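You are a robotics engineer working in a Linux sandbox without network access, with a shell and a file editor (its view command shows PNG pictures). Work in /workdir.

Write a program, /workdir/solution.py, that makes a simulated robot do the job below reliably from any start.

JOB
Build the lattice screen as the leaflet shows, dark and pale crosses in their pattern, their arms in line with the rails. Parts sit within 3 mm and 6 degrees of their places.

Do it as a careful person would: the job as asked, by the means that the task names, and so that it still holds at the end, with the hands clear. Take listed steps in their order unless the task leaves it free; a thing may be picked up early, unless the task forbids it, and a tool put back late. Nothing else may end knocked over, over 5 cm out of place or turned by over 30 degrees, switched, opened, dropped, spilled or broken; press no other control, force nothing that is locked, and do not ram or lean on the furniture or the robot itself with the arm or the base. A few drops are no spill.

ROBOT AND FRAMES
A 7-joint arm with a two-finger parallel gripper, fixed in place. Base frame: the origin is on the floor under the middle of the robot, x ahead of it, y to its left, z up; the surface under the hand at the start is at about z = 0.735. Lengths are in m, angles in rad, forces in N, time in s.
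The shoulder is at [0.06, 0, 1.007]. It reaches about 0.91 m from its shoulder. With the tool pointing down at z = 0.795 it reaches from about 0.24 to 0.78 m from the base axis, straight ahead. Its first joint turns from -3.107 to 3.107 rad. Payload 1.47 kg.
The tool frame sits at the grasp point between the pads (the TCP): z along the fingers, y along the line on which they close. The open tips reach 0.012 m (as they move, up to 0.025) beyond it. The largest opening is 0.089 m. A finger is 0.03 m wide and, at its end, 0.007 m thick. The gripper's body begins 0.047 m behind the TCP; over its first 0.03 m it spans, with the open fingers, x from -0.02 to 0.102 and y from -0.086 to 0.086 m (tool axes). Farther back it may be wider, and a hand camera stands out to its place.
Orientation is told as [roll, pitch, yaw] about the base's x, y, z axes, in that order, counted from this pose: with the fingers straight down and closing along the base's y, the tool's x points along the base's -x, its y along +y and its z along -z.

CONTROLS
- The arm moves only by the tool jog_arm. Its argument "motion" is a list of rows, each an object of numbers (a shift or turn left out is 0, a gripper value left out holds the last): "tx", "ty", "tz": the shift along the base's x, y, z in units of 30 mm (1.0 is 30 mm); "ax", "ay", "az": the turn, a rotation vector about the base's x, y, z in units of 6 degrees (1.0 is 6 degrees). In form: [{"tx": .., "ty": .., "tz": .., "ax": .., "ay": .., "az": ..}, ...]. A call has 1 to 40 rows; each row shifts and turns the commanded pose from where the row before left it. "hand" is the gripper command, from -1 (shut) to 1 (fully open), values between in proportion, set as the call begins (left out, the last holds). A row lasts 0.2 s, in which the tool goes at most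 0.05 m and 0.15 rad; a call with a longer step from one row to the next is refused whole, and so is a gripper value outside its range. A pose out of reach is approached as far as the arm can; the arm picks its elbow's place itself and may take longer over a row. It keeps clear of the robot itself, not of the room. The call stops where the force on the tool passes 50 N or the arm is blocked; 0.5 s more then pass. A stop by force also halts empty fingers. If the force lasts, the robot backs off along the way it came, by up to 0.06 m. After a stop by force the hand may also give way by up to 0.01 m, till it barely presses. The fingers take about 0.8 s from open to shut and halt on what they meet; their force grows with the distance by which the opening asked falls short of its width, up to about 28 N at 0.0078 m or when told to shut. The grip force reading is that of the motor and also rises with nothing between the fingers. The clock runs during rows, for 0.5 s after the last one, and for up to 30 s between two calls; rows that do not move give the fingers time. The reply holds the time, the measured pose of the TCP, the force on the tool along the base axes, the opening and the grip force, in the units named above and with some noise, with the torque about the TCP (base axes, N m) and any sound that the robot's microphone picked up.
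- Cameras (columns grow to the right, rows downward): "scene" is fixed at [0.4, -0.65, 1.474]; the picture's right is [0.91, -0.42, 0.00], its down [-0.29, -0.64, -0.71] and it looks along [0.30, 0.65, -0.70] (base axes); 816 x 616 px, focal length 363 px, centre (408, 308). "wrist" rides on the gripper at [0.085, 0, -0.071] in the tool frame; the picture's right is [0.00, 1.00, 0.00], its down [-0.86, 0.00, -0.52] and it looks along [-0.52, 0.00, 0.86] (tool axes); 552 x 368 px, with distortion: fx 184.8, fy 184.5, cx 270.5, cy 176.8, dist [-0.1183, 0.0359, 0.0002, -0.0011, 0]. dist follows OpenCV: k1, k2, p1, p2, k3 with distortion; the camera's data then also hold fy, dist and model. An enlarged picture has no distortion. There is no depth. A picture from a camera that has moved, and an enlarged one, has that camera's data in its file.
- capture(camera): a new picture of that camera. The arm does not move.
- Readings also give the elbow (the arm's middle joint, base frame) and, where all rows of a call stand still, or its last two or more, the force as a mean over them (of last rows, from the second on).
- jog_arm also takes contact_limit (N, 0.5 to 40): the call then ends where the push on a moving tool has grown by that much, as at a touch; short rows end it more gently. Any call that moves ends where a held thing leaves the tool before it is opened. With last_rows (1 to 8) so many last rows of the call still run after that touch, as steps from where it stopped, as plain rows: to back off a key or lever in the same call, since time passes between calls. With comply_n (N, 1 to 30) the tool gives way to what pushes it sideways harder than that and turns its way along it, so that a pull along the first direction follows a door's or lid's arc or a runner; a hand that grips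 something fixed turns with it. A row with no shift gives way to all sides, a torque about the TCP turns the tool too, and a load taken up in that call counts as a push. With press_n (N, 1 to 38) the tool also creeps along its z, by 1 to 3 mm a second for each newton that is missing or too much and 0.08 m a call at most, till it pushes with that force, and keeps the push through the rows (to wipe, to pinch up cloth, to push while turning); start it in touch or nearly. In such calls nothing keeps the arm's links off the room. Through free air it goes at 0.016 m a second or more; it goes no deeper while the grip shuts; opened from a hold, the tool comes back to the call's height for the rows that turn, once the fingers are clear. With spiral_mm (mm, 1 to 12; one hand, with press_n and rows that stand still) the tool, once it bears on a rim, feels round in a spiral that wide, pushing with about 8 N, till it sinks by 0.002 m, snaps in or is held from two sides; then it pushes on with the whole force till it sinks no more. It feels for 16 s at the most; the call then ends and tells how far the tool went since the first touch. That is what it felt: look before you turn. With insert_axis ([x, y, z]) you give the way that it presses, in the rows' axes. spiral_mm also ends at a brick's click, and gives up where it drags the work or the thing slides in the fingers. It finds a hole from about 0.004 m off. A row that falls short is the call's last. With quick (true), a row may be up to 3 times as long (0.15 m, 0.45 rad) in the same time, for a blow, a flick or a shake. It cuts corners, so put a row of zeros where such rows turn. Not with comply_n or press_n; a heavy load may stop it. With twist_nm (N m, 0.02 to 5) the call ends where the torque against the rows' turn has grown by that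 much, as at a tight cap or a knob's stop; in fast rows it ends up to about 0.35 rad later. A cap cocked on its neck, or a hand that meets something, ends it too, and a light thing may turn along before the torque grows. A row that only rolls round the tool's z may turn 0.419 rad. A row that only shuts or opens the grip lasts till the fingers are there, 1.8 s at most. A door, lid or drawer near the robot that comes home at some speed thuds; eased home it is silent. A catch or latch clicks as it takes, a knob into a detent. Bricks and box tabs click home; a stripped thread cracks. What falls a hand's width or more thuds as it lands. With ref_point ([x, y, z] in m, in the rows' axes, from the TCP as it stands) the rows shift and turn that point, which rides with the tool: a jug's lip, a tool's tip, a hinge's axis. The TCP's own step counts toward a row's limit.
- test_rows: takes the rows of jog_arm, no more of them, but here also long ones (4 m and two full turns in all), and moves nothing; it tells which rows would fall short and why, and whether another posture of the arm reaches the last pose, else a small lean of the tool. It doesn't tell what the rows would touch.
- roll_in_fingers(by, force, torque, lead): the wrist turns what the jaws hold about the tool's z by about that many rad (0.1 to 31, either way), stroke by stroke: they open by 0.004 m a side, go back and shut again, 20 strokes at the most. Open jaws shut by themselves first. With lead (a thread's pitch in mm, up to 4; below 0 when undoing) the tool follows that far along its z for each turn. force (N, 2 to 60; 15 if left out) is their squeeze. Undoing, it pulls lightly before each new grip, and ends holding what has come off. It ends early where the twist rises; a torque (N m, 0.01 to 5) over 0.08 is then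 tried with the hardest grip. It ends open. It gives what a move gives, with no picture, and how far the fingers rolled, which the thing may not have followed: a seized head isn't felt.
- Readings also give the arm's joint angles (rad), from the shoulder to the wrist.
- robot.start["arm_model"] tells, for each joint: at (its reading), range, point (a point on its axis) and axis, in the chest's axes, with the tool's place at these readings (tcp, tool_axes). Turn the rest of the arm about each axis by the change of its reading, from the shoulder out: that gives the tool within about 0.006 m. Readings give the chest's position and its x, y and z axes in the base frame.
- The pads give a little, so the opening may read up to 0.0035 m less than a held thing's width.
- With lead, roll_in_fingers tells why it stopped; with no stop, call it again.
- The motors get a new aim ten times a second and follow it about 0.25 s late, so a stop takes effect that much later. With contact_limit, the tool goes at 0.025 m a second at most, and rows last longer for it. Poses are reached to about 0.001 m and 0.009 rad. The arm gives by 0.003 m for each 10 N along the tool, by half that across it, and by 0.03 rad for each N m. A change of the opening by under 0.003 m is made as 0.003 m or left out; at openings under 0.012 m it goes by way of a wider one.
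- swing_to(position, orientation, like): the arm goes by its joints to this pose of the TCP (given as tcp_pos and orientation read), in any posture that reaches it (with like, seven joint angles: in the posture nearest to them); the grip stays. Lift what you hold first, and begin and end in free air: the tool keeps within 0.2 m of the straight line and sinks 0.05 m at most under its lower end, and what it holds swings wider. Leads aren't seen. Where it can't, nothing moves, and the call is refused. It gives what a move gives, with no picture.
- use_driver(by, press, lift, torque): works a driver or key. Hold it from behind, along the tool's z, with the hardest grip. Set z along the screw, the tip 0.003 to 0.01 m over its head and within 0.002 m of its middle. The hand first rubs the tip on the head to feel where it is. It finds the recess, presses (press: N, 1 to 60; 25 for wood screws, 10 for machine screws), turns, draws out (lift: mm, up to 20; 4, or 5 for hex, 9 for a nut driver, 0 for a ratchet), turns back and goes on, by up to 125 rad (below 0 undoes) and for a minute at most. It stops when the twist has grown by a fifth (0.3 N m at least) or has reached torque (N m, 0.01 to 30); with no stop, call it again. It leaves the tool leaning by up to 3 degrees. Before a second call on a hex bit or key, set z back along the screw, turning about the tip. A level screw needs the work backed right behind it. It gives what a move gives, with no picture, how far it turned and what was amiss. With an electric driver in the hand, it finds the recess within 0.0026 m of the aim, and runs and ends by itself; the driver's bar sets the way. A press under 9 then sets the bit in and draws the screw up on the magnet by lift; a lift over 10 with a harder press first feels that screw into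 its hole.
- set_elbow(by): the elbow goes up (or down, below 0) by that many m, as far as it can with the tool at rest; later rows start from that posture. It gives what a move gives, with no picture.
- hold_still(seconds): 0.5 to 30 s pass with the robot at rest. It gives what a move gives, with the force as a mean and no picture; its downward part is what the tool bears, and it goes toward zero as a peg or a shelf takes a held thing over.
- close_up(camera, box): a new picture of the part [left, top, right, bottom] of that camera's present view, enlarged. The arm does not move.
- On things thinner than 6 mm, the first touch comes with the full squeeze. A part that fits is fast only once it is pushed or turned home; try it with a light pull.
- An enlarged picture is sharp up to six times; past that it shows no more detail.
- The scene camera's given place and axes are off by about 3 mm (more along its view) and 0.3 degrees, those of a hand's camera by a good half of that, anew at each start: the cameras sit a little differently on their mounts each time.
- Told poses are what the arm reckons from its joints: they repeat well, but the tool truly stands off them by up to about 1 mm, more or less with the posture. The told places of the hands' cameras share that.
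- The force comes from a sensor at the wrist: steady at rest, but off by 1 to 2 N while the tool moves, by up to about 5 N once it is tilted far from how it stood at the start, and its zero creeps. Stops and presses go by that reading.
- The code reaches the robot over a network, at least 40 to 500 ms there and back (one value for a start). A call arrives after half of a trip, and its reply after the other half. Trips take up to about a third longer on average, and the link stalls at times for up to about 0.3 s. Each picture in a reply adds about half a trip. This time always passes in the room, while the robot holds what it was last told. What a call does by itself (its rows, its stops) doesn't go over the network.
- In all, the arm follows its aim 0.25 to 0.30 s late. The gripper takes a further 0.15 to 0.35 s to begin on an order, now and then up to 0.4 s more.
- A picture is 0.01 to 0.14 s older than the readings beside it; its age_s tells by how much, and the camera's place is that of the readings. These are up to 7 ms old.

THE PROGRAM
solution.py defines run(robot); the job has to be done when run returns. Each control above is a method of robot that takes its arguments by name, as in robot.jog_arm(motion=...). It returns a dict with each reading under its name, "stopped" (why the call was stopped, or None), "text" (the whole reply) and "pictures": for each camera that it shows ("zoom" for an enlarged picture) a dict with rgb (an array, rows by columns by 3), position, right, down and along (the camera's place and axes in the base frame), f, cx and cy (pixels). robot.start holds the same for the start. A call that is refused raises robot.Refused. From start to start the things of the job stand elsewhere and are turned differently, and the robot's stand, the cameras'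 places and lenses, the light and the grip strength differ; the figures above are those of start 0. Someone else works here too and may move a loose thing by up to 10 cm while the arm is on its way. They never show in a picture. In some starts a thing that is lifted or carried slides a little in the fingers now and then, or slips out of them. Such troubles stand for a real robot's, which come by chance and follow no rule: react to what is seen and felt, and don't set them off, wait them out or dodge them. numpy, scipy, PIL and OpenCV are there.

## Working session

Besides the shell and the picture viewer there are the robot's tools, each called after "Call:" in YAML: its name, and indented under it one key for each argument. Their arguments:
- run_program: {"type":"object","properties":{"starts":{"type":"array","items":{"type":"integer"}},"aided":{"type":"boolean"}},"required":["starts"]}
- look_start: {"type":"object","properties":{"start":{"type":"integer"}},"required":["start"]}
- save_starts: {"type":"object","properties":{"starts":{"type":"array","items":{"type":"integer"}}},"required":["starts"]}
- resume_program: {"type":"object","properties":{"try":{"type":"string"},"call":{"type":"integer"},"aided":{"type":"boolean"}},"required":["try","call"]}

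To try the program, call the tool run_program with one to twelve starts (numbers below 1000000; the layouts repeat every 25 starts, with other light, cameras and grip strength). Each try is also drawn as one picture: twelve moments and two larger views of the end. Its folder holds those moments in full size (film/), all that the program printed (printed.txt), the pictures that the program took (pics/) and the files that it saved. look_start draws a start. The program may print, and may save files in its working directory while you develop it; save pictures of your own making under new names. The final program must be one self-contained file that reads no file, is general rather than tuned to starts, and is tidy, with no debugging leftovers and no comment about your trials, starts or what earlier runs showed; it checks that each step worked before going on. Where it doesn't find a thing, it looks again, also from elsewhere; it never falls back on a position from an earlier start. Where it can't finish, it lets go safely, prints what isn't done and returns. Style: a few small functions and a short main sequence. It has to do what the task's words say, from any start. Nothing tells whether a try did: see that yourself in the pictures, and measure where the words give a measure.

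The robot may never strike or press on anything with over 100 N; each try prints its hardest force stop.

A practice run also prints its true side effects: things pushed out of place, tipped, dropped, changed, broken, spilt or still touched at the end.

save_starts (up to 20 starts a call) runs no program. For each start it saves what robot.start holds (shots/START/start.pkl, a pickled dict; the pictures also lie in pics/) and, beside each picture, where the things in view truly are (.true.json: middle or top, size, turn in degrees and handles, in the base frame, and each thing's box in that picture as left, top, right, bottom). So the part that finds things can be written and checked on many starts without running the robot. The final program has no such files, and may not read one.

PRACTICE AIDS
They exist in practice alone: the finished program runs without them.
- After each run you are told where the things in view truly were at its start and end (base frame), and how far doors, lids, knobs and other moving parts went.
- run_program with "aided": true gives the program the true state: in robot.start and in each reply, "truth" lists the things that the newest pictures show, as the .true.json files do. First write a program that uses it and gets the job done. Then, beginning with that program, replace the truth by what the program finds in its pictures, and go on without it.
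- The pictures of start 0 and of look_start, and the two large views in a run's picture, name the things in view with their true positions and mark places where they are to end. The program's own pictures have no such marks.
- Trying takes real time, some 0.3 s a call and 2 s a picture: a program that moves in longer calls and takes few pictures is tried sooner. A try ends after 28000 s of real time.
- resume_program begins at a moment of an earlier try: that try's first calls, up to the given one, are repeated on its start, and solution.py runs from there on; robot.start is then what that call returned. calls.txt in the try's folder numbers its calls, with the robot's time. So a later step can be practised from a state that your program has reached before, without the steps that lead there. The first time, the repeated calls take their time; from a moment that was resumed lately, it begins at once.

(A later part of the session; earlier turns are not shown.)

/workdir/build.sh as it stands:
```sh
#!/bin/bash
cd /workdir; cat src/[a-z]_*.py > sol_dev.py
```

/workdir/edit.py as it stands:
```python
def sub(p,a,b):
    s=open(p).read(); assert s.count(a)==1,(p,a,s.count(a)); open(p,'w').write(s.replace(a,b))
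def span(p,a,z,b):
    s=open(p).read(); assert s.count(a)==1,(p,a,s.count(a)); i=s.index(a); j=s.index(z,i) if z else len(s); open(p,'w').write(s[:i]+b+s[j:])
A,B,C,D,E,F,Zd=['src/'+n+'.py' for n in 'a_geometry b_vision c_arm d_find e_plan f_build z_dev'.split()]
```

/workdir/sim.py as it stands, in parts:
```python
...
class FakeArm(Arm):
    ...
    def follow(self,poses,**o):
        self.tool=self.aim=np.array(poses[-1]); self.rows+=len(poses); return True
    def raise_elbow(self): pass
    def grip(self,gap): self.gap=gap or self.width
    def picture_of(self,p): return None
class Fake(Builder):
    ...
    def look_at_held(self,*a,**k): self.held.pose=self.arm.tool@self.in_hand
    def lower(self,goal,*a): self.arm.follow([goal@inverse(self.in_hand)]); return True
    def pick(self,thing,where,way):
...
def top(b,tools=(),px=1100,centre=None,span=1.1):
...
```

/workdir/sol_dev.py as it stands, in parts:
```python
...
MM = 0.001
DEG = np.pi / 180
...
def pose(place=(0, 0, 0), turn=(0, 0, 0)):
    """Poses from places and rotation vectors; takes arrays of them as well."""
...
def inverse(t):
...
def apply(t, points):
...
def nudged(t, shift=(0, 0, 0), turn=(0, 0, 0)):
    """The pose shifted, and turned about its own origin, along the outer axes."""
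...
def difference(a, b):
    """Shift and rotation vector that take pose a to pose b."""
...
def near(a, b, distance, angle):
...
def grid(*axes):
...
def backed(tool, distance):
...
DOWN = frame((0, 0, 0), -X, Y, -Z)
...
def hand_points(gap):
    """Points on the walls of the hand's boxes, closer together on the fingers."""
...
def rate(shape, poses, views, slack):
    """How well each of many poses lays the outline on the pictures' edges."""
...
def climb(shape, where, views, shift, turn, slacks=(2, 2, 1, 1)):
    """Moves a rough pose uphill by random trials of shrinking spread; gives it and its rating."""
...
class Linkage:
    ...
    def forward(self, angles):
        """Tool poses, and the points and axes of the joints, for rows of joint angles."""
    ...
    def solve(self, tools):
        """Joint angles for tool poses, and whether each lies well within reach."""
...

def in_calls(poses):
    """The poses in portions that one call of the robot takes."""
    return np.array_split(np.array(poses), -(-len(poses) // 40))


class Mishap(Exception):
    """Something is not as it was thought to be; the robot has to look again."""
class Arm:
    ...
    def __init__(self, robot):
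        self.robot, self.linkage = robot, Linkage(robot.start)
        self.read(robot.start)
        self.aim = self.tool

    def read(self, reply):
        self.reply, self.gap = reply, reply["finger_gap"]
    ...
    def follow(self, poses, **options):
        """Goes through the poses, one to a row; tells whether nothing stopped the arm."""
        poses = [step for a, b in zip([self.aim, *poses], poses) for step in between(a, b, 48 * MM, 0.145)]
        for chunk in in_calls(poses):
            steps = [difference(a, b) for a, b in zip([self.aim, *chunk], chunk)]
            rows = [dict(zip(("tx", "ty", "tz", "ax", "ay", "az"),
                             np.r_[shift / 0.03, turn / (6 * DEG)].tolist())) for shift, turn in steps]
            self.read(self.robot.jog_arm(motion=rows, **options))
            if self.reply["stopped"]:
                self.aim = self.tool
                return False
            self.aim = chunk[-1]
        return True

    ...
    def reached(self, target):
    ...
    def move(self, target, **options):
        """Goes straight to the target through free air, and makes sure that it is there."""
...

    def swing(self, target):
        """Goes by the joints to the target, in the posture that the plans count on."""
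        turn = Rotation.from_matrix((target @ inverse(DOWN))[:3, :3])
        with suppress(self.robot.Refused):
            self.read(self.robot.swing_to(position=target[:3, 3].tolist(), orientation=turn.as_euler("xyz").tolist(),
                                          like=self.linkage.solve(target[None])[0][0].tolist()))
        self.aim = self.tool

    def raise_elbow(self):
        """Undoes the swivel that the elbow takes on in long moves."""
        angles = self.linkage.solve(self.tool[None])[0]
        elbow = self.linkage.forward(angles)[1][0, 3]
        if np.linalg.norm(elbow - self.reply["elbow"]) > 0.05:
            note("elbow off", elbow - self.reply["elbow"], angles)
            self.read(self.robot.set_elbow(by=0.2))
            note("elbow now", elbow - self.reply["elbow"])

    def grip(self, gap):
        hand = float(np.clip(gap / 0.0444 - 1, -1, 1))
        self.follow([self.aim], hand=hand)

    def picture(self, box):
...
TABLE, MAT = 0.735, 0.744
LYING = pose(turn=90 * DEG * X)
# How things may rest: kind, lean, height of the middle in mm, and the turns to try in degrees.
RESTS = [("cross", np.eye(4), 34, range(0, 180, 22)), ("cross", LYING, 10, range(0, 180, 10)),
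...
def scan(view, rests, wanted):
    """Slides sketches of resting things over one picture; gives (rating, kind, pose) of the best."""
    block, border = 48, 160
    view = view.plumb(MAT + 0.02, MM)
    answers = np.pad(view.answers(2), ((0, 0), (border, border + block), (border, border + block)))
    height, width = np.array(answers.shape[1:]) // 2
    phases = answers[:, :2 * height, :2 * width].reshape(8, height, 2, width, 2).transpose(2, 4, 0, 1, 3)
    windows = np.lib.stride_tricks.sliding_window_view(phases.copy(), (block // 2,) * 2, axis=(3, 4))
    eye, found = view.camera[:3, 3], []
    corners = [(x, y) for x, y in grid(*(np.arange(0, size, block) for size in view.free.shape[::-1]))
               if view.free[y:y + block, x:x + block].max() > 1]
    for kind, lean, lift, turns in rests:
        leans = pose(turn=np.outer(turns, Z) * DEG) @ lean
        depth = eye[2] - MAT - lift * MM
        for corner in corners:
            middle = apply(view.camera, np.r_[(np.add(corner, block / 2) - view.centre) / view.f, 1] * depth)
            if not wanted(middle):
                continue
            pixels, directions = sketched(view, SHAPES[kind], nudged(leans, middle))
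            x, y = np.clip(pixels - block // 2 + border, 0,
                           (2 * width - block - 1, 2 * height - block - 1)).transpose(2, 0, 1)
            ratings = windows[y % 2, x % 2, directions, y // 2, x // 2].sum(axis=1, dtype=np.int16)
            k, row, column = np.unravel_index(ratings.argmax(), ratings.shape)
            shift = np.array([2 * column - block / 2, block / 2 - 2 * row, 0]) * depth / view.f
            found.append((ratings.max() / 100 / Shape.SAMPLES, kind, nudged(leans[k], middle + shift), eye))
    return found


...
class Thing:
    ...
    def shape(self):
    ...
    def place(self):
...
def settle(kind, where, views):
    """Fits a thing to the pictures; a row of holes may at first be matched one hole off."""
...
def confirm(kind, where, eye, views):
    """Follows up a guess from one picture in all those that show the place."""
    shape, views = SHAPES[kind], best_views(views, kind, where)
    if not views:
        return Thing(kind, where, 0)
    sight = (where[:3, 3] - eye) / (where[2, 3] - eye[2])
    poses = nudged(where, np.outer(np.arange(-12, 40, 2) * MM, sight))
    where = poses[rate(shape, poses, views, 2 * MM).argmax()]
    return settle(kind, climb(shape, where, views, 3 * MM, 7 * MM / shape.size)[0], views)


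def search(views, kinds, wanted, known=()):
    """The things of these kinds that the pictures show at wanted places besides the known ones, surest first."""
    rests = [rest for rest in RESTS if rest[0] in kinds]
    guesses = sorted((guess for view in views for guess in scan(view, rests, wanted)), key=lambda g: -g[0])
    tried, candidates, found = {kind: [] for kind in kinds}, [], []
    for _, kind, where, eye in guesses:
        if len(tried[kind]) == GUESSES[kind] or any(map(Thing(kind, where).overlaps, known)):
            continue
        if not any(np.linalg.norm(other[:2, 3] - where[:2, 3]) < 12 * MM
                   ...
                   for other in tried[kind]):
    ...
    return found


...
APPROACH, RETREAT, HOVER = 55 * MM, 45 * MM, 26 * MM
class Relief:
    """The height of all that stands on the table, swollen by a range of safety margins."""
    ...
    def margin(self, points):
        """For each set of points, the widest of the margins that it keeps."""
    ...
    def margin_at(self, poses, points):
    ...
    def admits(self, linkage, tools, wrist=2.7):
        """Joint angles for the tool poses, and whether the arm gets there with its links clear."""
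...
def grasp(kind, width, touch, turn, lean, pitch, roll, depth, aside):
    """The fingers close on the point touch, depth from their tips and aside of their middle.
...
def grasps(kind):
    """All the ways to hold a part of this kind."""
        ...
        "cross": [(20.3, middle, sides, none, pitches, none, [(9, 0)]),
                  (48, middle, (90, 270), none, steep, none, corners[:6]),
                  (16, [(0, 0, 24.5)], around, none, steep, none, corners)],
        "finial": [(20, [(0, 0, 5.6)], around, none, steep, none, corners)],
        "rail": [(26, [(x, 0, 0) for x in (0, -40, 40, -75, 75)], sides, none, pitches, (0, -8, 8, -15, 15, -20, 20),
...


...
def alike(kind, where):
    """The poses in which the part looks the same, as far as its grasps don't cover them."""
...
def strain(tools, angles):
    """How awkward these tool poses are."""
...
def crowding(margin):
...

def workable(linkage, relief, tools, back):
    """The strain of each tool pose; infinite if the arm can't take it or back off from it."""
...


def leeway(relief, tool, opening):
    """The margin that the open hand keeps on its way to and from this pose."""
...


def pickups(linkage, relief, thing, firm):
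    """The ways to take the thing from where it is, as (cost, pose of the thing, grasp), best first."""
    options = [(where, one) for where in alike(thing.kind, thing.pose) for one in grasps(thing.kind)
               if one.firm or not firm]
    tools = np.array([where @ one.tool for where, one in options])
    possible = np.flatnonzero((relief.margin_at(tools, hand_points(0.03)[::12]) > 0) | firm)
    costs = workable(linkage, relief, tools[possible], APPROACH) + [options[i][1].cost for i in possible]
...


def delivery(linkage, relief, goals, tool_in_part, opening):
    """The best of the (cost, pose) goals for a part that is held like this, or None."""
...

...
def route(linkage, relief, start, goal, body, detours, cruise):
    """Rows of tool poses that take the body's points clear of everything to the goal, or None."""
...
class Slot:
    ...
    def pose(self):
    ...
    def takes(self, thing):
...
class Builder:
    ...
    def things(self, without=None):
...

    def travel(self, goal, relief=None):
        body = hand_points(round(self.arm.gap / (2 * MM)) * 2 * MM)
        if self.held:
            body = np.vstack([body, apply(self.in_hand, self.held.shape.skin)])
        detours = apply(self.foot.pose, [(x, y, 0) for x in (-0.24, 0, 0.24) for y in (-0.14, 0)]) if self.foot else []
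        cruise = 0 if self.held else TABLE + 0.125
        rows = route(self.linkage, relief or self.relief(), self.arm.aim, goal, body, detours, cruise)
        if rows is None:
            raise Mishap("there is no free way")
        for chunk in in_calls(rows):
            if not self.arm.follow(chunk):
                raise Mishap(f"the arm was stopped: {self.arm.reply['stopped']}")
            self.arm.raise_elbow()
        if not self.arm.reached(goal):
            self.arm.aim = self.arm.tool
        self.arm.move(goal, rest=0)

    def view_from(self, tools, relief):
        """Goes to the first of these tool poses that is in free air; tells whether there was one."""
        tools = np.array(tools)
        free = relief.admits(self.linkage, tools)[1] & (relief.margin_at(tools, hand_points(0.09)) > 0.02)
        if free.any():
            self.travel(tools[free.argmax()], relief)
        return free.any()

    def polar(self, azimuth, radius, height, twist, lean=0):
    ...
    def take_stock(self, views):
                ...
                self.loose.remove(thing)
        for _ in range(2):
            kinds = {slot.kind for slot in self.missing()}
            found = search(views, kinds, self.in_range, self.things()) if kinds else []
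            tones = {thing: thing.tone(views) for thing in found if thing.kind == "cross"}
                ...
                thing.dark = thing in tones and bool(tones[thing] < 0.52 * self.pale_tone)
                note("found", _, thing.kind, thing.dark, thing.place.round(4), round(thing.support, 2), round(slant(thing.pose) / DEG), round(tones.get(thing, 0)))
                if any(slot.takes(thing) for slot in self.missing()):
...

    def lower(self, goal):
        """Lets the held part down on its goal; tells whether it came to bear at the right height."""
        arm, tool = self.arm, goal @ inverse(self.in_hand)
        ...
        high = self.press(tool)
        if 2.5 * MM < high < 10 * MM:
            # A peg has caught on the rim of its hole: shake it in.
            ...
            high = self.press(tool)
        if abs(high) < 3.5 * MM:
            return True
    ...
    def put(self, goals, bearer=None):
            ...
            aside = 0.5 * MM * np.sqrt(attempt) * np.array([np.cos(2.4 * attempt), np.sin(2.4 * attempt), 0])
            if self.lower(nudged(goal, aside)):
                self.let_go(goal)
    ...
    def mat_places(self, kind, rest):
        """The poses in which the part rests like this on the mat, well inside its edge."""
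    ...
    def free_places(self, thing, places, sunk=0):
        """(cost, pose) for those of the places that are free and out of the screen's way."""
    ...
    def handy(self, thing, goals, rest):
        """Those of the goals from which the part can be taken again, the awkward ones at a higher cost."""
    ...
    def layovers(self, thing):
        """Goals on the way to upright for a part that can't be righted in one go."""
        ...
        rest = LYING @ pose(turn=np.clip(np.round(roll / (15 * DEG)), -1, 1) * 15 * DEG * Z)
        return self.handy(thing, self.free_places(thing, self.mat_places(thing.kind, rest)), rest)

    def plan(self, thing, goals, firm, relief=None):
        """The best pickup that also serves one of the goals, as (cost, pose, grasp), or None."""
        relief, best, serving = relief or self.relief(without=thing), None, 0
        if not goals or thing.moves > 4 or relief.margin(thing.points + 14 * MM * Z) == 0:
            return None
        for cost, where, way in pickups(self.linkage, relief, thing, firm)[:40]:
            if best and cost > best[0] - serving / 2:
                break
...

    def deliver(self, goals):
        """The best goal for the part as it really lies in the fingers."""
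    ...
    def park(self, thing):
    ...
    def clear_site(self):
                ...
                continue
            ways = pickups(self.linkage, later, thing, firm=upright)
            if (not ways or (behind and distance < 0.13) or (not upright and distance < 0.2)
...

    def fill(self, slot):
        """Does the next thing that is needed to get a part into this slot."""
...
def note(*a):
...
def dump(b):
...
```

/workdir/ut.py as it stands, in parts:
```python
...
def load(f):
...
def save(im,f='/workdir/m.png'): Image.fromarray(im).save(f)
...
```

```bash
cd /workdir; python - <<'E'
from edit import *
# ---- grasps and pickups
sub(E,'''                  (48, middle, (90, 270), none, steep, none, corners[:6]),
''','''                  (48, middle, (90, 270), none, steep, none, corners[:6]),
                  (68, middle, around, lying, none, none, [(4, 0)]),
''')
span(E,'def workable(','def leeway(','''def points_down(top_rows):
    """Whether a tool points down enough for its height, by the third rows of its poses."""
    return top_rows[..., 2] < np.where(top_rows[..., 3] < TABLE + 0.24, -0.45, 0.1)


def workable(linkage, relief, tools, back):
    """The strain of each tool pose; infinite if the arm can't take it or back off from it."""
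    steep = np.flatnonzero(points_down(tools[:, 2]))
    costs = np.full(len(tools), np.inf)
    if len(steep):
        angles, admitted = relief.admits(linkage, tools[steep])
        admitted &= relief.admits(linkage, backed(tools[steep], back))[1]
        costs[steep[admitted]] = strain(tools[steep], angles)[admitted]
    return costs


''')
sub(E,'''def pickups(linkage, relief, thing, firm):
    """The ways to take the thing from where it is, as (cost, pose of the thing, grasp), best first."""
    options = [(where, one) for where in alike(thing.kind, thing.pose) for one in grasps(thing.kind)
               if one.firm or not firm]
    tools = np.array([where @ one.tool for where, one in options])
''','''def pickups(linkage, relief, thing, firm, goals=None):
    """The best ways to take the thing that might serve the goals, as (cost, pose of the thing, grasp)."""
    ends = np.array([where[2] for _, where in goals]) if goals else None
    options = [(where, one) for one in grasps(thing.kind) for where in alike(thing.kind, thing.pose)
               if (one.firm or not firm) and (not goals or points_down(ends @ one.hold).any())]
    tools = np.reshape([where @ one.tool for where, one in options], (-1, 4, 4))
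''')
sub(F,'''        if not goals or thing.moves > 4 or relief.margin(thing.points + 14 * MM * Z) == 0:
            return None
        for cost, where, way in pickups(self.linkage, relief, thing, firm)[:40]:
''','''        if not goals or thing.moves > 4 or self.pinned(thing):
            return None
        for cost, where, way in pickups(self.linkage, relief, thing, firm, goals)[:40]:
''')
sub(F,'''    def plan(self, thing''','''    def pinned(self, thing):
        """Whether another part is in the way of lifting this one."""
        others = [other for other in self.loose + self.placed if other is not thing]
        return Relief(others, self.table).margin(thing.points + 14 * MM * Z) == 0

    def plan(self, thing''')
# ---- posture
sub(C,'''def in_calls(poses):
    """The poses in portions that one call of the robot takes."""
    return np.array_split(np.array(poses), -(-len(poses) // 40))
''','''def portions(poses, most):
    return np.array_split(np.array(poses), -(-len(poses) // most))
''')
sub(C,'for chunk in in_calls(poses):','for chunk in portions(poses, 40):')
sub(C,'''            self.aim = self.tool
            self.raise_elbow()
        raise Mishap''','''            self.aim = self.tool
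        raise Mishap''')
span(C,'    def swing(','    def grip(','''    def swing(self, target):
        """Goes by the joints to the target, in the posture that the plans count on."""
        turn = Rotation.from_matrix((target @ inverse(DOWN))[:3, :3])
        with suppress(self.robot.Refused):
            self.read(self.robot.swing_to(position=target[:3, 3].tolist(), orientation=turn.as_euler("xyz").tolist(),
                                          like=self.linkage.solve(target[None])[0][0].tolist()))
            self.aim = target if self.reached(target) else self.tool
            note("swung", (np.concatenate(difference(target, self.tool)) * 1000).round(1))

    def straighten(self, is_free):
        """Undoes the swivel that the elbow takes on in long moves, if the hand's way is free."""
        now = np.array(self.reply["joint angles"])
        (plain,), (possible,) = self.linkage.solve(self.aim[None])
        beside_mast = max(now[0], plain[0]) > 1.6
        if possible and abs(now - plain).max() > (0.1 if beside_mast else 0.4):
            way = self.linkage.forward(np.linspace(now, plain, 30))[0]
            note("swivel", (now - plain).round(2), plain.round(2), round(np.ptp(way[:, :3, 3], axis=0).max(), 3), is_free(way))
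            if is_free(way):
                self.swing(self.aim)

''')
span(F,'    def travel(','    def view_from(','''    def travel(self, goal, relief=None):
        """Takes the hand, with what it holds, clear of everything to the goal."""
        arm, relief = self.arm, relief or self.relief()
        body = hand_points(round(arm.gap / (2 * MM)) * 2 * MM)
        if self.held:
            body = np.vstack([body, apply(self.in_hand, self.held.shape.skin)])
        detours = apply(self.foot.pose, [(x, y, 0) for x in (-0.24, 0, 0.24) for y in (-0.14, 0)]) if self.foot else []
        for _ in range(3):
            rows = route(self.linkage, relief, arm.aim, goal, body, detours, 0 if self.held else TABLE + 0.125)
            if rows is None:
                raise Mishap("there is no free way")
            for chunk in portions(rows, 16):
                if not arm.follow(chunk) and "robot's body" not in arm.reply["stopped"]:
                    raise Mishap(f"the arm was stopped: {arm.reply['stopped']}")
                on_course = near(arm.tool, chunk[-1], 10 * MM, 4 * DEG)
                arm.aim = arm.aim if on_course else arm.tool
                arm.straighten(lambda tools: relief.margin_at(tools, body).min() >= 8 * MM)
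                if not on_course:
                    note("OFF COURSE")
                    break
            else:
                return arm.move(goal, rest=0)
        raise Mishap("the arm is held up on its way")

''')
sub(F,'search(views, kinds, self.in_range, self.things()) if kinds','search(views, kinds, self.in_range, self.things(without=self.mat), rests) if kinds')
sub(F,'''        for _ in range(2):
            kinds = {slot.kind''','''        for rests in (RESTS, RESTS + LEANS):
            kinds = {slot.kind''')
sub(F,'note("found", _, thing.kind','note("found", len(rests), thing.kind')
# ---- search
span(D,'# How things may rest','GUESSES','''

def attitudes(step, tilts=(0,), spins=(0,), span=360):
    """Poses spun about their own z axis, tilted, and then turned about the vertical; in degrees."""
    return np.array([pose(turn=turn * Z) @ pose(turn=tilt * X) @ pose(turn=spin * Z)
                     for turn, tilt, spin in grid(range(0, span, step), tilts, spins) * DEG])


# How things may rest on a flat top, or lean on something: kind, height of the middle in mm, and poses.
RESTS = [("cross", 34, attitudes(22, span=180)), ("cross", 10, attitudes(10, [90], span=180)),
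         ("finial", 22, attitudes(360)), ("finial", 10, attitudes(15, [90])),
         ("crest", 24, attitudes(6, span=180)), ("crest", 7, attitudes(8, [90])),
         ("rail", 9, attitudes(3, span=180)), ("rail", 13, attitudes(3, [90], span=180)),
         ("foot", 25, attitudes(3, span=180))]
LEANS = [("cross", 17, attitudes(12, (70, 88), (-35, 0, 35))), ("cross", 28, attitudes(20, (22, 45), (0, 60, 120))),
         ("finial", 16, attitudes(15, (35, 65, 115))), ("crest", 16, attitudes(10, (30, 65, 115, 180))),
         ("rail", 15, attitudes(3, [30]))]
''')
sub(D,'LYING = pose(turn=90 * DEG * X)\n','LYING = pose(turn=90 * DEG * X)\n')
sub(D,'''    for kind, lean, lift, turns in rests:
        leans = pose(turn=np.outer(turns, Z) * DEG) @ lean
''','''    for kind, lift, leans in rests:
''')
sub(D,'''    return settle(kind, climb(shape, where, views, 3 * MM, 7 * MM / shape.size)[0], views)
''','''    thing = settle(kind, climb(shape, where, views, 3 * MM, 7 * MM / shape.size)[0], views)
    if kind in ("cross", "finial") and 0.75 < thing.sureness < 1.3:
        # Its middle may be right while it leans some other way.
        poses = pose(thing.place, Rotation.random(2000, random_state=0).as_rotvec())
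        tumbled = settle(kind, poses[rate(shape, poses, views, 2 * MM).argmax()], views)
        return tumbled if tumbled.support > thing.support + 0.02 else thing
    return thing
''')
sub(D,'''def search(views, kinds, wanted, known=()):''','''def search(views, kinds, wanted, known=(), rests=RESTS):''')
sub(D,'rests = [rest for rest in RESTS if rest[0] in kinds]','rests = [rest for rest in rests if rest[0] in kinds]')
sub('sim.py','def raise_elbow(self): pass','def straighten(self,f): pass')
E
cp runs/012_start3/lay110.pkl /tmp/lay3b.pkl; ./build.sh; export OMP_NUM_THREADS=1; python sim.py 5,2,8 > a.txt 2>&1 & (python t_replay.py 012_start3 012_start5 | grep -E "^012|slant [1-9][0-9]") > b.txt 2>&1; wait; cat a.txt b.txt
```

```text
5 35s open 5 no dark cross can be taken | fin0/4>P0/14 rai1/8>S0/8 rai1/8>S0/8 cro*15/4>P15/8 cro*45/4>P45/22 cro*60/4>P30/14
2 48s open 0  | cre0/8>P0/14 cro*23/4>P60/8 rai1/8>S0/8 rai6/8>S0/8 cro1/14>S0/22 cro*1/8>P0/8 cro*45/4>P45/22 cro*45/4>P45/22 rai1/8>S0/8 cre0/14>S0/4 fin1/14>S0/8 fin15/4>S15/8
8 63s open 0  | cre0/14>P0/14 fin3/8>P0/14 cro1/14>S0/14 rai3/8>S0/8 cro1/14>S0/14 rai*10/8>P0/4 rai0/8>S0/8 cro15/8>S15/14 cro1/14>S0/14 cro*46/4>P30/22 cro*46/2>P45/22 rai*14/8>P0/8 rai0/8>S0/8 cre0/14>S0/4 fin0/14>S0/8 fin*3/8>P0/8 fin*60/8>P30/8 fin0/14>S0/8
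012_start3 80 s 546 MB []
cross True [0.063 0.633 0.76 ] 0.39 slant 69 yaw 124 | dark turned  1.5 [-56.0]
012_start5 53 s 800 MB []
cross True [-0.077  0.559  0.747] 0.46 slant 89 yaw 15 | dark turned  1.8 [-165.0]
cross True [0.032 0.564 0.755] 0.37 slant 90 yaw 37 | dark turned  1.5 [-143.0]
cross False [ 0.597 -0.021  0.746] 0.36 slant 90 yaw 180 | pale turned  1.2 [180.0]
```

```bash
cd /workdir; cat > t_far.py <<'E'
from sim import *
np.set_printoptions(suppress=True,precision=3,linewidth=200)
b=Fake(5)
t=min(b.loose,key=lambda t:t.place[0])
rel=b.relief(without=t)
G=b.layovers(t); print(len(G), b.pinned(t))
W=pickups(b.linkage,rel,t,False,G); print(len(W))
for c,w,way in W[:10]: T=w@way.tool; print(round(c,2),way.width,T[:3,3],T[:3,2],b.linkage.solve(T[None])[0], delivery(b.linkage,rel,G,way.hold,way.opening) is not None)
print(len([w for w in grasps('cross') if w.width>0.06]))
for w in grasps('cross'):
    T=t.pose@w.tool
    if w.width>0.06 and T[2,2]<-0.8: print(T[:3,2],w.opening,leeway(rel,T,w.opening),b.linkage.solve(T[None]))
E
python t_far.py
```

```text
33 False
5
2.79 0.068 [-0.073  0.56   0.76 ] [-0.248 -0.066 -0.967] [[ 1.681  0.652  0.053  1.757  0.321  0.787 -1.918]] True
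2.79 0.068 [-0.073  0.56   0.76 ] [-0.248 -0.066 -0.967] [[1.681 0.653 0.053 1.757 0.321 0.787 1.224]] True
3.65 0.068 [-0.069  0.561  0.759] [-0.481 -0.13  -0.867] [[1.562 0.724 0.085 1.671 0.569 0.946 0.978]] True
3.98 0.068 [-0.069  0.561  0.759] [-0.481 -0.13  -0.867] [[ 1.562  0.724  0.085  1.672  0.57   0.946 -2.164]] True
6.01 0.016 [-0.062  0.525  0.767] [-0.248 -0.066 -0.967] [[ 1.673  0.543  0.051  1.921  0.347  0.738 -0.385]] True
48
[-0.248 -0.066 -0.967] 0.08 0.004 (array([[ 1.681,  0.652,  0.053,  1.757,  0.321,  0.787, -1.918]]), array([ True]))
[ 0.002  0.002 -1.   ] 0.08 0.008 (array([[ 1.811,  0.626, -0.001,  1.795, -0.003,  0.719, -1.594]]), array([False]))
[ 0.252  0.07  -0.965] 0.08 0.004 (array([[ 1.943,  0.645, -0.056,  1.774, -0.335,  0.767, -1.262]]), array([False]))
[ 0.484  0.134 -0.865] 0.08 0.002 (array([[ 2.063,  0.709, -0.089,  1.703, -0.598,  0.913, -0.999]]), array([False]))
[-0.481 -0.13  -0.867] 0.08 0.002 (array([[1.562, 0.724, 0.085, 1.671, 0.569, 0.946, 0.978]]), array([ True]))
[-0.248 -0.066 -0.967] 0.08 0.004 (array([[1.681, 0.653, 0.053, 1.757, 0.321, 0.787, 1.224]]), array([ True]))
[ 0.002  0.002 -1.   ] 0.08 0.008 (array([[ 1.811,  0.626, -0.001,  1.794, -0.003,  0.719,  1.547]]), array([False]))
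[ 0.252  0.07  -0.965] 0.08 0.004 (array([[ 1.943,  0.645, -0.056,  1.773, -0.335,  0.767,  1.879]]), array([False]))
[ 0.484  0.134 -0.865] 0.08 0.002 (array([[ 2.063,  0.709, -0.089,  1.702, -0.598,  0.913,  2.142]]), array([False]))
[-0.481 -0.13  -0.867] 0.08 0.002 (array([[ 1.562,  0.724,  0.085,  1.672,  0.57 ,  0.946, -2.164]]), array([ True]))
```

```bash
cd /workdir; cat > t_far.py <<'E'
from sim import *
np.set_printoptions(suppress=True,precision=3,linewidth=200)
b=Fake(5)
t=min(b.loose,key=lambda t:np.linalg.norm(t.place[:2]-(0.032,0.564))); print(t.pose, apply(inverse(b.foot.pose),t.place))
rel=b.relief(without=t)
G=b.layovers(t); print(len(G), b.pinned(t))
W=pickups(b.linkage,rel,t,False); print(len(W))
for c,w,way in W[:14]: T=w@way.tool; print(round(c,2),way.width,T[:3,3],T[:3,2],b.linkage.solve(T[None])[0], delivery(b.linkage,rel,G,way.hold,way.opening) is not None)
print('all that are clear')
for wh in alike('cross',t.pose):
  for w in grasps('cross'):
    T=wh@w.tool
    if T[2,2]<-0.45 and leeway(rel,T,w.opening)>0: print(w.width,round(w.cost,1),T[:3,2],leeway(rel,T,w.opening),*b.linkage.solve(T[None]))
ut.save(top(b,centre=t.place,span=0.4))
E
python t_far.py
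```

```text
[[ 0.769  0.203  0.606  0.032]
 [ 0.586  0.153 -0.796  0.564]
 [-0.254  0.967 -0.002  0.755]
 [ 0.     0.     0.     1.   ]] [-0.371 -0.101 -0.015]
33 False
21
4.03 0.016 [0.014 0.587 0.775] [ 0.16  -0.202 -0.966] [[ 1.712  0.805 -0.02   1.402 -0.13   1.161 -0.459]] False
4.23 0.016 [0.014 0.586 0.77 ] [ 0.16  -0.202 -0.966] [[ 1.711  0.809 -0.02   1.41  -0.13   1.149 -0.459]] False
4.27 0.016 [0.017 0.583 0.776] [ 0.003  0.004 -1.   ] [[ 1.646  0.623 -0.001  1.748 -0.004  0.766 -0.573]] False
4.36 0.016 [0.008 0.595 0.773] [ 0.16  -0.202 -0.966] [[ 1.719  0.841 -0.02   1.347 -0.126  1.182 -0.455]] False
4.51 0.016 [0.007 0.597 0.773] [ 0.16  -0.202 -0.966] [[ 1.72   0.845 -0.02   1.337 -0.126  1.187 -0.455]] False
4.53 0.016 [0.009 0.594 0.771] [ 0.16  -0.202 -0.966] [[ 1.718  0.838 -0.02   1.356 -0.127  1.175 -0.455]] False
4.61 0.016 [0.011 0.591 0.776] [ 0.003  0.004 -1.   ] [[ 1.655  0.648 -0.001  1.706 -0.004  0.784 -0.564]] False
4.76 0.016 [0.01  0.592 0.777] [ 0.003  0.004 -1.   ] [[ 1.656  0.65  -0.001  1.699 -0.004  0.789 -0.563]] False
4.77 0.016 [0.012 0.59  0.774] [ 0.003  0.004 -1.   ] [[ 1.654  0.649 -0.001  1.71  -0.004  0.778 -0.565]] False
5.01 0.016 [0.011 0.599 0.773] [-0.039 -0.353 -0.935] [[ 1.624  1.014  0.009  1.031  0.053  1.456 -0.641]] False
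5.05 0.016 [0.005 0.589 0.776] [ 0.209  0.161 -0.965] [[ 1.776  0.589 -0.065  1.853 -0.355  0.599 -0.213]] False
5.07 0.016 [0.008 0.587 0.773] [ 0.209  0.161 -0.965] [[ 1.773  0.59  -0.066  1.862 -0.358  0.589 -0.212]] False
5.13 0.016 [0.018 0.591 0.774] [-0.039 -0.353 -0.935] [[ 1.615  0.964  0.008  1.115  0.051  1.422 -0.652]] False
5.3 0.016 [0.007 0.588 0.775] [ 0.209  0.161 -0.965] [[ 1.774  0.588 -0.065  1.859 -0.356  0.595 -0.213]] False
all that are clear
0.068 1.9 [ 0.4    0.307 -0.864] 0.002 [[ 1.84   0.522 -0.12   2.036 -0.927  0.514 -1.242]] [False]
0.068 1.9 [ 0.4    0.307 -0.864] 0.002 [[ 1.84   0.522 -0.12   2.036 -0.927  0.514  1.899]] [False]
0.016 1.6 [ 0.526 -0.687 -0.501] 0.002 [[ 0.409  2.534 -1.992  0.45  -3.4    2.901 -1.052]] [False]
0.068 1.9 [ 0.4    0.307 -0.864] 0.002 [[ 1.84   0.522 -0.12   2.036 -0.927  0.514  1.899]] [False]
0.068 1.9 [ 0.4    0.307 -0.864] 0.002 [[ 1.84   0.522 -0.12   2.036 -0.927  0.514 -1.242]] [False]
0.016 2.1 [ 0.526 -0.687 -0.501] 0.004 [[ 0.419  2.535 -1.985  0.45  -3.395  2.897 -1.05 ]] [False]
0.016 2.2 [ 0.629 -0.609 -0.484] 0.004 [[ 0.176  2.522 -1.976  0.45  -3.382  2.83  -0.529]] [False]
0.016 2.2 [ 0.526 -0.687 -0.501] 0.004 [[ 0.391  2.527 -1.98   0.45  -3.373  2.88  -1.01 ]] [False]
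0.016 2.2 [ 0.423 -0.765 -0.485] 0.002 [[ 0.592  2.591 -1.829  0.45  -3.447  2.931 -1.393]] [False]
0.016 2.4 [ 0.629 -0.609 -0.484] 0.008 [[ 0.178  2.52  -1.975  0.45  -3.382  2.826 -0.53 ]] [False]
0.016 2.4 [ 0.431 -0.56  -0.708] 0.004 [[ 1.175  2.694 -1.435  0.45  -2.388  3.171 -0.33 ]] [False]
0.016 2.4 [ 0.526 -0.687 -0.501] 0.004 [[ 0.394  2.526 -1.975  0.45  -3.373  2.877 -1.008]] [False]
0.016 2.4 [ 0.423 -0.765 -0.485] 0.004 [[ 0.587  2.59  -1.829  0.45  -3.45   2.925 -1.393]] [False]
0.016 2.6 [ 0.629 -0.609 -0.484] 0.008 [[ 0.176  2.518 -1.973  0.45  -3.383  2.822 -0.529]] [False]
0.016 2.6 [ 0.526 -0.687 -0.501] 0.004 [[ 0.392  2.525 -1.972  0.45  -3.371  2.873 -1.004]] [False]
0.016 2.6 [ 0.423 -0.765 -0.485] 0.004 [[ 0.573  2.588 -1.835  0.45  -3.457  2.917 -1.396]] [False]
0.016 2.6 [ 0.431 -0.56  -0.708] 0.004 [[ 1.145  2.678 -1.469  0.45  -2.505  3.17  -0.444]] [False]
0.016 2.6 [ 0.431 -0.56  -0.708] 0.004 [[ 1.146  2.678 -1.468  0.45  -2.503  3.17   2.699]] [False]
0.016 2.6 [ 0.306 -0.394 -0.867] 0.004 [[ 1.765  1.116 -0.034  0.884 -0.206  1.61   2.705]] [ True]
0.016 2.6 [ 0.306 -0.394 -0.867] 0.004 [[ 1.765  1.116 -0.033  0.884 -0.206  1.61  -0.436]] [ True]
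0.016 2.7 [ 0.431 -0.56  -0.708] 0.004 [[ 1.184  2.683 -1.416  0.45  -2.379  3.168 -0.322]] [False]
0.016 2.7 [ 0.285 -0.671 -0.685] 0.002 [[ 1.296  2.692 -1.28   0.45  -2.755  3.136 -0.926]] [False]
0.016 2.7 [ 0.431 -0.56  -0.708] 0.004 [[ 1.185  2.683 -1.415  0.45  -2.378  3.168  2.821]] [False]
0.016 2.7 [ 0.285 -0.671 -0.685] 0.002 [[ 1.297  2.692 -1.28   0.45  -2.755  3.136  2.215]] [False]
0.016 2.9 [ 0.431 -0.56  -0.708] 0.008 [[ 1.174  2.676 -1.425  0.45  -2.416  3.167 -0.358]] [False]
0.016 2.9 [ 0.285 -0.671 -0.685] 0.004 [[ 1.291  2.689 -1.282  0.45  -2.766  3.134 -0.935]] [False]
0.016 2.9 [ 0.149 -0.774 -0.615] 0.002 [[ 1.416  2.488  0.587  0.535 -1.687  3.457  1.448]] [False]
0.016 2.9 [ 0.431 -0.56  -0.708] 0.008 [[ 1.175  2.677 -1.424  0.45  -2.415  3.167  2.786]] [False]
0.016 2.9 [ 0.285 -0.671 -0.685] 0.004 [[ 1.291  2.689 -1.282  0.45  -2.766  3.133  2.207]] [False]
0.016 2.9 [ 0.149 -0.774 -0.615] 0.002 [[ 1.421  2.487  0.587  0.533 -1.68   3.454 -1.691]] [False]
0.016 3.0 [ 0.431 -0.56  -0.708] 0.008 [[ 1.172  2.673 -1.426  0.45  -2.426  3.167 -0.367]] [False]
0.016 3.0 [ 0.285 -0.671 -0.685] 0.004 [[ 1.284  2.686 -1.287  0.45  -2.775  3.132 -0.943]] [False]
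0.016 3.0 [ 0.149 -0.774 -0.615] 0.004 [[ 1.306  2.582  0.33   0.45  -1.254  3.595  1.748]] [False]
0.016 3.0 [ 0.431 -0.56  -0.708] 0.008 [[ 1.174  2.673 -1.425  0.45  -2.425  3.167  2.776]] [False]
0.016 3.0 [ 0.285 -0.671 -0.685] 0.004 [[ 1.285  2.686 -1.286  0.45  -2.774  3.132  2.199]] [False]
0.016 3.0 [ 0.149 -0.774 -0.615] 0.004 [[ 1.331  2.585  0.283  0.45  -1.207  3.562 -1.408]] [False]
0.016 3.1 [ 0.306 -0.394 -0.867] 0.008 [[ 1.766  1.126 -0.033  0.853 -0.205  1.631  2.703]] [ True]
0.016 3.1 [ 0.127 -0.53  -0.838] 0.004 [[ 1.672  2.173 -0.07   0.45  -0.093  2.933  2.412]] [False]
0.016 3.1 [ 0.306 -0.394 -0.867] 0.008 [[ 1.766  1.125 -0.033  0.854 -0.205  1.63  -0.439]] [ True]
0.016 3.1 [ 0.127 -0.53  -0.838] 0.004 [[ 1.672  2.161 -0.068  0.45  -0.091  2.92  -0.726]] [False]
0.016 3.1 [ 0.576 -0.449 -0.683] 0.008 [[ 1.848  1.906 -0.217  0.45  -0.467  2.535  2.534]] [False]
0.016 3.1 [ 0.576 -0.449 -0.683] 0.008 [[ 1.85   1.896 -0.211  0.45  -0.463  2.523 -0.597]] [False]
0.016 3.1 [ 0.484 -0.258 -0.836] 0.004 [[ 1.858  0.99  -0.058  1.134 -0.373  1.439  2.937]] [False]
0.016 3.1 [ 0.484 -0.258 -0.836] 0.004 [[ 1.858  0.989 -0.058  1.135 -0.373  1.439 -0.204]] [False]
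0.016 3.2 [ 0.306 -0.394 -0.867] 0.002 [[ 1.77   1.186 -0.034  0.761 -0.202  1.663  2.701]] [ True]
0.016 3.2 [ 0.306 -0.394 -0.867] 0.002 [[ 1.77   1.185 -0.034  0.762 -0.202  1.663 -0.441]] [ True]
0.016 3.3 [ 0.576 -0.449 -0.683] 0.008 [[ 1.851  1.885 -0.209  0.45  -0.463  2.515  2.55 ]] [False]
0.016 3.3 [ 0.576 -0.449 -0.683] 0.008 [[ 1.851  1.88  -0.208  0.45  -0.462  2.512 -0.589]] [False]
0.016 3.4 [ 0.16  -0.202 -0.966] 0.004 [[ 1.711  0.809 -0.02   1.41  -0.131  1.149  2.683]] [ True]
0.016 3.4 [ 0.16  -0.202 -0.966] 0.004 [[ 1.711  0.809 -0.02   1.41  -0.13   1.149 -0.459]] [ True]
0.016 3.4 [ 0.306 -0.394 -0.867] 0.004 [[ 1.771  1.2   -0.034  0.731 -0.201  1.679  2.699]] [ True]
0.016 3.4 [ 0.127 -0.53  -0.838] 0.004 [[ 1.675  1.134 -0.006  0.777 -0.067  1.846  2.523]] [False]
0.016 3.4 [ 0.306 -0.394 -0.867] 0.004 [[ 1.771  1.199 -0.034  0.732 -0.201  1.678 -0.443]] [ True]
0.016 3.4 [ 0.127 -0.53  -0.838] 0.004 [[ 1.675  1.133 -0.006  0.778 -0.067  1.845 -0.618]] [False]
0.016 3.6 [ 0.306 -0.394 -0.867] 0.004 [[ 1.772  1.217 -0.034  0.7   -0.201  1.693  2.697]] [ True]
0.016 3.6 [ 0.127 -0.53  -0.838] 0.004 [[ 1.674  1.126 -0.006  0.778 -0.068  1.842  2.523]] [False]
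0.016 3.6 [ 0.306 -0.394 -0.867] 0.004 [[ 1.772  1.216 -0.034  0.701 -0.201  1.693 -0.444]] [ True]
0.016 3.6 [ 0.127 -0.53  -0.838] 0.004 [[ 1.674  1.125 -0.006  0.778 -0.068  1.84  -0.619]] [False]
0.016 3.6 [ 0.359 -0.05  -0.932] 0.004 [[ 1.817  0.725 -0.057  1.582 -0.372  0.997  2.957]] [False]
0.016 3.6 [ 0.16  -0.202 -0.966] 0.008 [[ 1.712  0.805 -0.02   1.402 -0.13   1.161  2.682]] [ True]
0.016 3.6 [-0.039 -0.353 -0.935] 0.002 [[1.615 0.964 0.008 1.115 0.051 1.422 2.489]] [ True]
0.016 3.6 [ 0.16  -0.202 -0.966] 0.008 [[ 1.712  0.805 -0.02   1.402 -0.13   1.161 -0.459]] [ True]
0.016 3.6 [-0.039 -0.353 -0.935] 0.002 [[ 1.615  0.964  0.008  1.115  0.051  1.422 -0.652]] [ True]
0.016 3.6 [ 0.359 -0.05  -0.932] 0.004 [[ 1.817  0.725 -0.057  1.582 -0.372  0.997 -0.184]] [False]
0.016 3.7 [ 0.16  -0.202 -0.966] 0.004 [[ 1.718  0.839 -0.02   1.356 -0.127  1.175  2.686]] [ True]
0.016 3.7 [ 0.16  -0.202 -0.966] 0.004 [[ 1.718  0.838 -0.02   1.356 -0.127  1.175 -0.455]] [ True]
0.016 3.7 [ 0.359 -0.05  -0.932] 0.002 [[ 1.822  0.758 -0.058  1.538 -0.366  1.009  2.955]] [False]
0.016 3.7 [ 0.359 -0.05  -0.932] 0.002 [[ 1.822  0.758 -0.058  1.538 -0.366  1.008 -0.186]] [False]
0.016 3.9 [ 0.16  -0.202 -0.966] 0.008 [[ 1.719  0.841 -0.02   1.347 -0.126  1.182  2.686]] [ True]
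0.016 3.9 [-0.039 -0.353 -0.935] 0.002 [[1.623 1.007 0.009 1.045 0.053 1.448 2.499]] [ True]
0.016 3.9 [ 0.16  -0.202 -0.966] 0.008 [[ 1.719  0.841 -0.02   1.347 -0.126  1.182 -0.455]] [ True]
0.016 3.9 [-0.039 -0.353 -0.935] 0.002 [[ 1.623  1.007  0.009  1.046  0.053  1.448 -0.643]] [ True]
0.016 3.9 [ 0.359 -0.05  -0.932] 0.004 [[ 1.823  0.758 -0.057  1.531 -0.365  1.015  2.954]] [False]
0.016 3.9 [ 0.359 -0.05  -0.932] 0.004 [[ 1.823  0.758 -0.057  1.531 -0.365  1.015 -0.187]] [False]
0.016 4.0 [ 0.359 -0.05  -0.932] 0.004 [[ 1.825  0.762 -0.057  1.523 -0.363  1.02   2.954]] [False]
0.016 4.0 [ 0.16  -0.202 -0.966] 0.008 [[ 1.72   0.846 -0.02   1.336 -0.126  1.187  2.687]] [ True]
0.016 4.0 [-0.039 -0.353 -0.935] 0.004 [[1.624 1.014 0.009 1.03  0.053 1.456 2.5  ]] [ True]
0.016 4.0 [ 0.16  -0.202 -0.966] 0.008 [[ 1.72   0.845 -0.02   1.337 -0.126  1.187 -0.455]] [ True]
0.016 4.0 [-0.039 -0.353 -0.935] 0.004 [[ 1.624  1.014  0.009  1.031  0.053  1.456 -0.641]] [ True]
0.016 4.1 [ 0.003  0.004 -1.   ] 0.008 [[ 1.646  0.623 -0.001  1.748 -0.004  0.766  2.568]] [ True]
0.016 4.1 [ 0.003  0.004 -1.   ] 0.008 [[ 1.646  0.623 -0.001  1.748 -0.004  0.766 -0.573]] [ True]
0.016 4.1 [ 0.359 -0.05  -0.932] 0.004 [[ 1.825  0.762 -0.057  1.523 -0.363  1.02  -0.188]] [False]
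0.016 4.2 [ 0.4    0.307 -0.864] 0.004 [[ 1.881  0.584 -0.123  1.922 -0.836  0.563 -2.874]] [False]
0.016 4.2 [ 0.209  0.161 -0.965] 0.004 [[ 1.773  0.59  -0.066  1.862 -0.358  0.589  2.929]] [ True]
0.016 4.2 [ 0.003  0.004 -1.   ] 0.004 [[ 1.654  0.649 -0.001  1.71  -0.004  0.778  2.576]] [ True]
0.016 4.2 [ 0.4    0.307 -0.864] 0.004 [[ 1.881  0.584 -0.123  1.922 -0.836  0.562  0.268]] [False]
0.016 4.2 [ 0.003  0.004 -1.   ] 0.004 [[ 1.654  0.649 -0.001  1.71  -0.004  0.778 -0.565]] [ True]
0.016 4.2 [ 0.209  0.161 -0.965] 0.004 [[ 1.773  0.59  -0.066  1.862 -0.358  0.589 -0.212]] [ True]
0.016 4.4 [ 0.4    0.307 -0.864] 0.004 [[ 1.883  0.582 -0.122  1.92  -0.832  0.567 -2.876]] [False]
0.016 4.4 [ 0.003  0.004 -1.   ] 0.008 [[ 1.655  0.648 -0.001  1.706 -0.004  0.784  2.577]] [ True]
0.016 4.4 [-0.203 -0.153 -0.967] 0.002 [[1.551 0.771 0.033 1.475 0.209 1.061 2.378]] [ True]
0.016 4.4 [-0.395 -0.299 -0.869] 0.002 [[1.461 0.969 0.054 1.155 0.344 1.385 2.292]] [ True]
0.016 4.4 [ 0.4    0.307 -0.864] 0.004 [[ 1.883  0.582 -0.122  1.921 -0.832  0.567  0.266]] [False]
0.016 4.4 [ 0.003  0.004 -1.   ] 0.008 [[ 1.655  0.648 -0.001  1.706 -0.004  0.784 -0.564]] [ True]
0.016 4.4 [-0.203 -0.153 -0.967] 0.002 [[ 1.551  0.771  0.033  1.475  0.209  1.06  -0.763]] [ True]
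0.016 4.4 [-0.395 -0.299 -0.869] 0.002 [[ 1.461  0.969  0.054  1.156  0.344  1.385 -0.85 ]] [ True]
0.016 4.4 [ 0.209  0.161 -0.965] 0.004 [[ 1.774  0.588 -0.065  1.859 -0.356  0.595  2.928]] [ True]
0.016 4.4 [ 0.209  0.161 -0.965] 0.004 [[ 1.774  0.588 -0.065  1.859 -0.356  0.595 -0.213]] [ True]
0.016 4.6 [ 0.4    0.307 -0.864] 0.004 [[ 1.885  0.583 -0.121  1.916 -0.827  0.571 -2.879]] [False]
0.016 4.6 [ 0.209  0.161 -0.965] 0.008 [[ 1.775  0.589 -0.064  1.853 -0.355  0.599  2.928]] [ True]
0.016 4.6 [ 0.003  0.004 -1.   ] 0.008 [[ 1.656  0.65  -0.001  1.699 -0.004  0.789  2.579]] [ True]
0.016 4.6 [-0.203 -0.153 -0.967] 0.004 [[1.552 0.774 0.033 1.466 0.209 1.065 2.381]] [ True]
0.016 4.6 [-0.395 -0.299 -0.869] 0.004 [[1.462 0.975 0.054 1.143 0.343 1.391 2.295]] [ True]
0.016 4.6 [ 0.4    0.307 -0.864] 0.004 [[ 1.885  0.583 -0.121  1.916 -0.827  0.571  0.263]] [False]
0.016 4.6 [ 0.003  0.004 -1.   ] 0.008 [[ 1.656  0.65  -0.001  1.699 -0.004  0.789 -0.563]] [ True]
0.016 4.6 [-0.203 -0.153 -0.967] 0.004 [[ 1.552  0.774  0.033  1.467  0.209  1.065 -0.761]] [ True]
0.016 4.6 [-0.395 -0.299 -0.869] 0.004 [[ 1.462  0.974  0.054  1.144  0.343  1.391 -0.847]] [ True]
0.016 4.6 [-0.56  -0.425 -0.711] 0.002 [[ 1.395  1.434  0.089  0.45   0.456  1.881 -0.776]] [False]
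0.016 4.6 [-0.56  -0.425 -0.711] 0.002 [[1.395 1.436 0.089 0.45  0.456 1.882 2.366]] [False]
0.016 4.6 [ 0.209  0.161 -0.965] 0.008 [[ 1.776  0.589 -0.065  1.853 -0.355  0.599 -0.213]] [ True]
```

```bash
cd /workdir; python - <<'E'
from edit import *
span(E,'def pickups(','def delivery(','''def pickups(linkage, relief, thing, firm, goals=None):
    """Yields the ways to take the thing that might serve the goals: cost, margin, its pose and the grasp."""
    ends = np.array([where[2] for _, where in goals]) if goals else None
    options = [(where, way) for way in grasps(thing.kind) for where in alike(thing.kind, thing.pose)
               if (way.firm or not firm) and (not goals or points_down(ends @ way.hold).any())]
    tools = np.reshape([where @ way.tool for where, way in options], (-1, 4, 4))
    possible = np.flatnonzero((relief.margin_at(tools, hand_points(0.03)[::12]) > 0) | firm)
    costs = workable(linkage, relief, tools[possible], APPROACH) + [options[i][1].cost for i in possible]
    for cost, i in sorted(zip(costs, possible)):
        margin = cost < np.inf and leeway(relief, tools[i], options[i][1].opening)
        if margin:
            yield cost, margin, *options[i]


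''')
span(F,'        for cost, where, way in pickups(self.linkage, relief, thing, firm, goals)','    def deliver(','''        for cost, margin, where, way in itertools.islice(pickups(self.linkage, relief, thing, firm, goals), 120):
            if best and cost > best[0] - serving / 2:
                break
            cost += crowding(margin)
            goal = (not best or cost < best[0]) and delivery(self.linkage, relief, goals, way.hold, way.opening)
            if goal and (not best or cost + goal[0] < best[0]):
                best, serving = (cost + goal[0], where, way), goal[0]
        return best

''')
span(F,'            ways = pickups(self.linkage, later','    def fill(','''            ways = itertools.islice(pickups(self.linkage, later, thing, firm=upright), 8)
            roomy = any(margin >= 8 * MM or not upright for _, margin, _, _ in ways)
            if not roomy or (behind and distance < 0.13) or (not upright and distance < 0.2):
                self.park(thing)

''')
sub(F,'''        return self.handy(thing, self.free_places(thing, self.mat_places(thing.kind, rest)), rest)
''','''        goals = self.handy(thing, self.free_places(thing, self.mat_places(thing.kind, rest)), rest)
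        return goals + [(cost + 1, nudged(where, 5 * MM * Z)) for cost, where in goals]
''')
sub(F,'''    def lower(self, goal):
        """Lets the held part down on its goal; tells whether it came to bear at the right height."""''','''    def lower(self, goal, exact):
        """Lets the held part down on its goal; tells whether it got as far down, or exactly that far."""''')
sub(F,'''        if 2.5 * MM < high < 10 * MM:''','''        if self.holding and 2.5 * MM < high < 10 * MM:''')
sub(F,'''        if abs(high) < 3.5 * MM:''','''        if self.holding and (abs(high) if exact else high) < 3.5 * MM:''')
sub(F,'if self.lower(nudged(goal, aside)):','if self.lower(nudged(goal, aside), exact=bool(bearer)):')
sub('sim.py','def lower(self,goal,*a):','def lower(self,goal,*a,**k):')
E
python - <<'E'
import pickle,numpy as np
L=pickle.load(open('/workdir/lay3.pkl','rb'))
T=np.eye(4); 
from scipy.spatial.transform import Rotation as R
T[:3,:3]=R.from_euler('xz',[-68,-56],degrees=True).as_matrix(); T[:3,3]=(0.064,0.633,0.761)
print(T[:3,2]); L.append(('cross',T,True)); pickle.dump(L,open('/workdir/lay3.pkl','wb'))
E
./build.sh; export OMP_NUM_THREADS=1; python sim.py 0,1,2,3,4,7 > a.txt 2>&1 & python sim.py 5,6,8,9,10,11 > b.txt 2>&1; wait; cat a.txt b.txt
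```

```text
[0.76867025 0.51847463 0.37460659]
0 42s open 0  | fin0/8>P0/14 cre0/14>P0/14 rai3/8>S0/8 rai1/8>S0/8 cro15/14>S15/14 cro*35/2>P60/22 rai3/8>S0/8 cre0/14>S0/4 fin0/14>S0/8 fin0/14>S0/8
1 46s open 0  | rai2/8>S0/8 rai*2/8>P0/8 rai0/2>S0/8 cro15/4>S15/8 cro1/14>S0/14 rai*17/8>P0/8 rai0/8>S0/8 cre*31/8>P0/14 cre0/14>S0/4 fin4/14>S0/8 fin30/8>S30/8
2 46s open 0  | cre0/8>P0/14 cro*23/4>P60/8 rai1/8>S0/8 rai6/8>S0/8 cro1/14>S0/22 cro*1/8>P0/8 cro*45/4>P45/22 cro*45/4>P45/22 rai1/8>S0/8 cre0/14>S0/4 fin1/14>S0/8 fin15/4>S15/8
3 44s open 0  | fin1/8>P0/14 cro0/22>P0/22 cre0/8>P0/8 rai0/8>S0/8 rai15/4>S15/8 cro15/14>S15/14 cro15/22>S15/14 cro*26/4>P45/22 rai*9/14>P0/8 rai0/8>S0/8 cre0/8>S0/8 fin0/14>S0/8 fin0/14>S0/8
4 42s open 0  | fin0/14>P0/14 fin0/14>P0/14 cre1/4>P0/8 rai1/8>S0/8 rai0/8>S0/8 cro0/4>S0/22 cro1/14>S0/14 rai*15/8>P15/8 rai0/8>S0/8 cre0/8>S0/8 fin0/14>S0/8 fin0/14>S0/8
7 41s open 0  | fin1/14>P0/14 cro*11/2>P60/22 cro1/14>S0/14 rai1/8>S0/8 cro1/22>S0/22 rai1/8>S0/8 rai*15/8>P15/8 rai0/8>S0/8 cre15/14>S15/4 fin0/14>S0/8 fin2/14>S0/8
5 35s open 5 no dark cross can be taken | fin0/4>P0/14 rai1/8>S0/8 rai1/8>S0/8 cro*15/4>P15/8 cro*45/4>P45/22 cro*60/4>P30/14
6 70s open 0  | cro0/4>S0/14 rai1/8>S0/8 cro0/4>S0/14 rai*15/8>P0/8 rai0/8>S0/8 cro*23/2>P0/8 cro*60/4>P30/22 rai*0/8>P0/8 rai0/8>S0/8 cre15/4>S15/4 fin1/8>S0/8 fin30/14>S30/4
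8 72s open 0  | cre0/14>P0/14 fin3/8>P0/14 cro1/14>S0/14 rai3/8>S0/8 cro1/14>S0/14 rai*10/8>P0/4 rai0/8>S0/8 cro15/8>S15/14 cro1/14>S0/14 cro*46/4>P30/22 cro*46/2>P45/22 rai*14/8>P0/8 rai0/8>S0/8 cre0/14>S0/4 fin0/14>S0/8 fin*3/8>P0/8 fin*60/8>P30/8 fin0/14>S0/8
9 54s open 0  | cro0/22>P0/22 cre0/4>P0/14 cro1/22>S0/14 rai10/4>S15/8 cro1/14>S0/14 rai*16/8>P0/8 rai0/8>S0/8 rai*9/14>P0/8 rai0/8>S0/8 cre0/14>S0/4 fin1/14>S0/8 fin6/14>S0/8
10 38s open 0  | fin8/8>P0/14 rai2/8>S0/8 cro0/4>S0/14 rai1/8>S0/8 rai2/4>S0/8 cre0/8>S0/8 fin0/14>S0/8 fin*45/4>P45/4 fin0/14>S0/8
11 51s open 0  | fin0/4>P0/14 cro2/14>S0/22 cro1/22>S0/14 cro1/14>S0/14 cro1/8>S0/14 rai1/4>S0/8 cro1/22>S0/14 cro1/14>S0/14 rai0/4>S0/8 cro2/22>S0/22 cro1/22>S0/14 rai*1/8>P0/8 rai0/8>S0/8 cre0/14>S0/4 fin0/14>S0/8 fin14/14>S15/8
```

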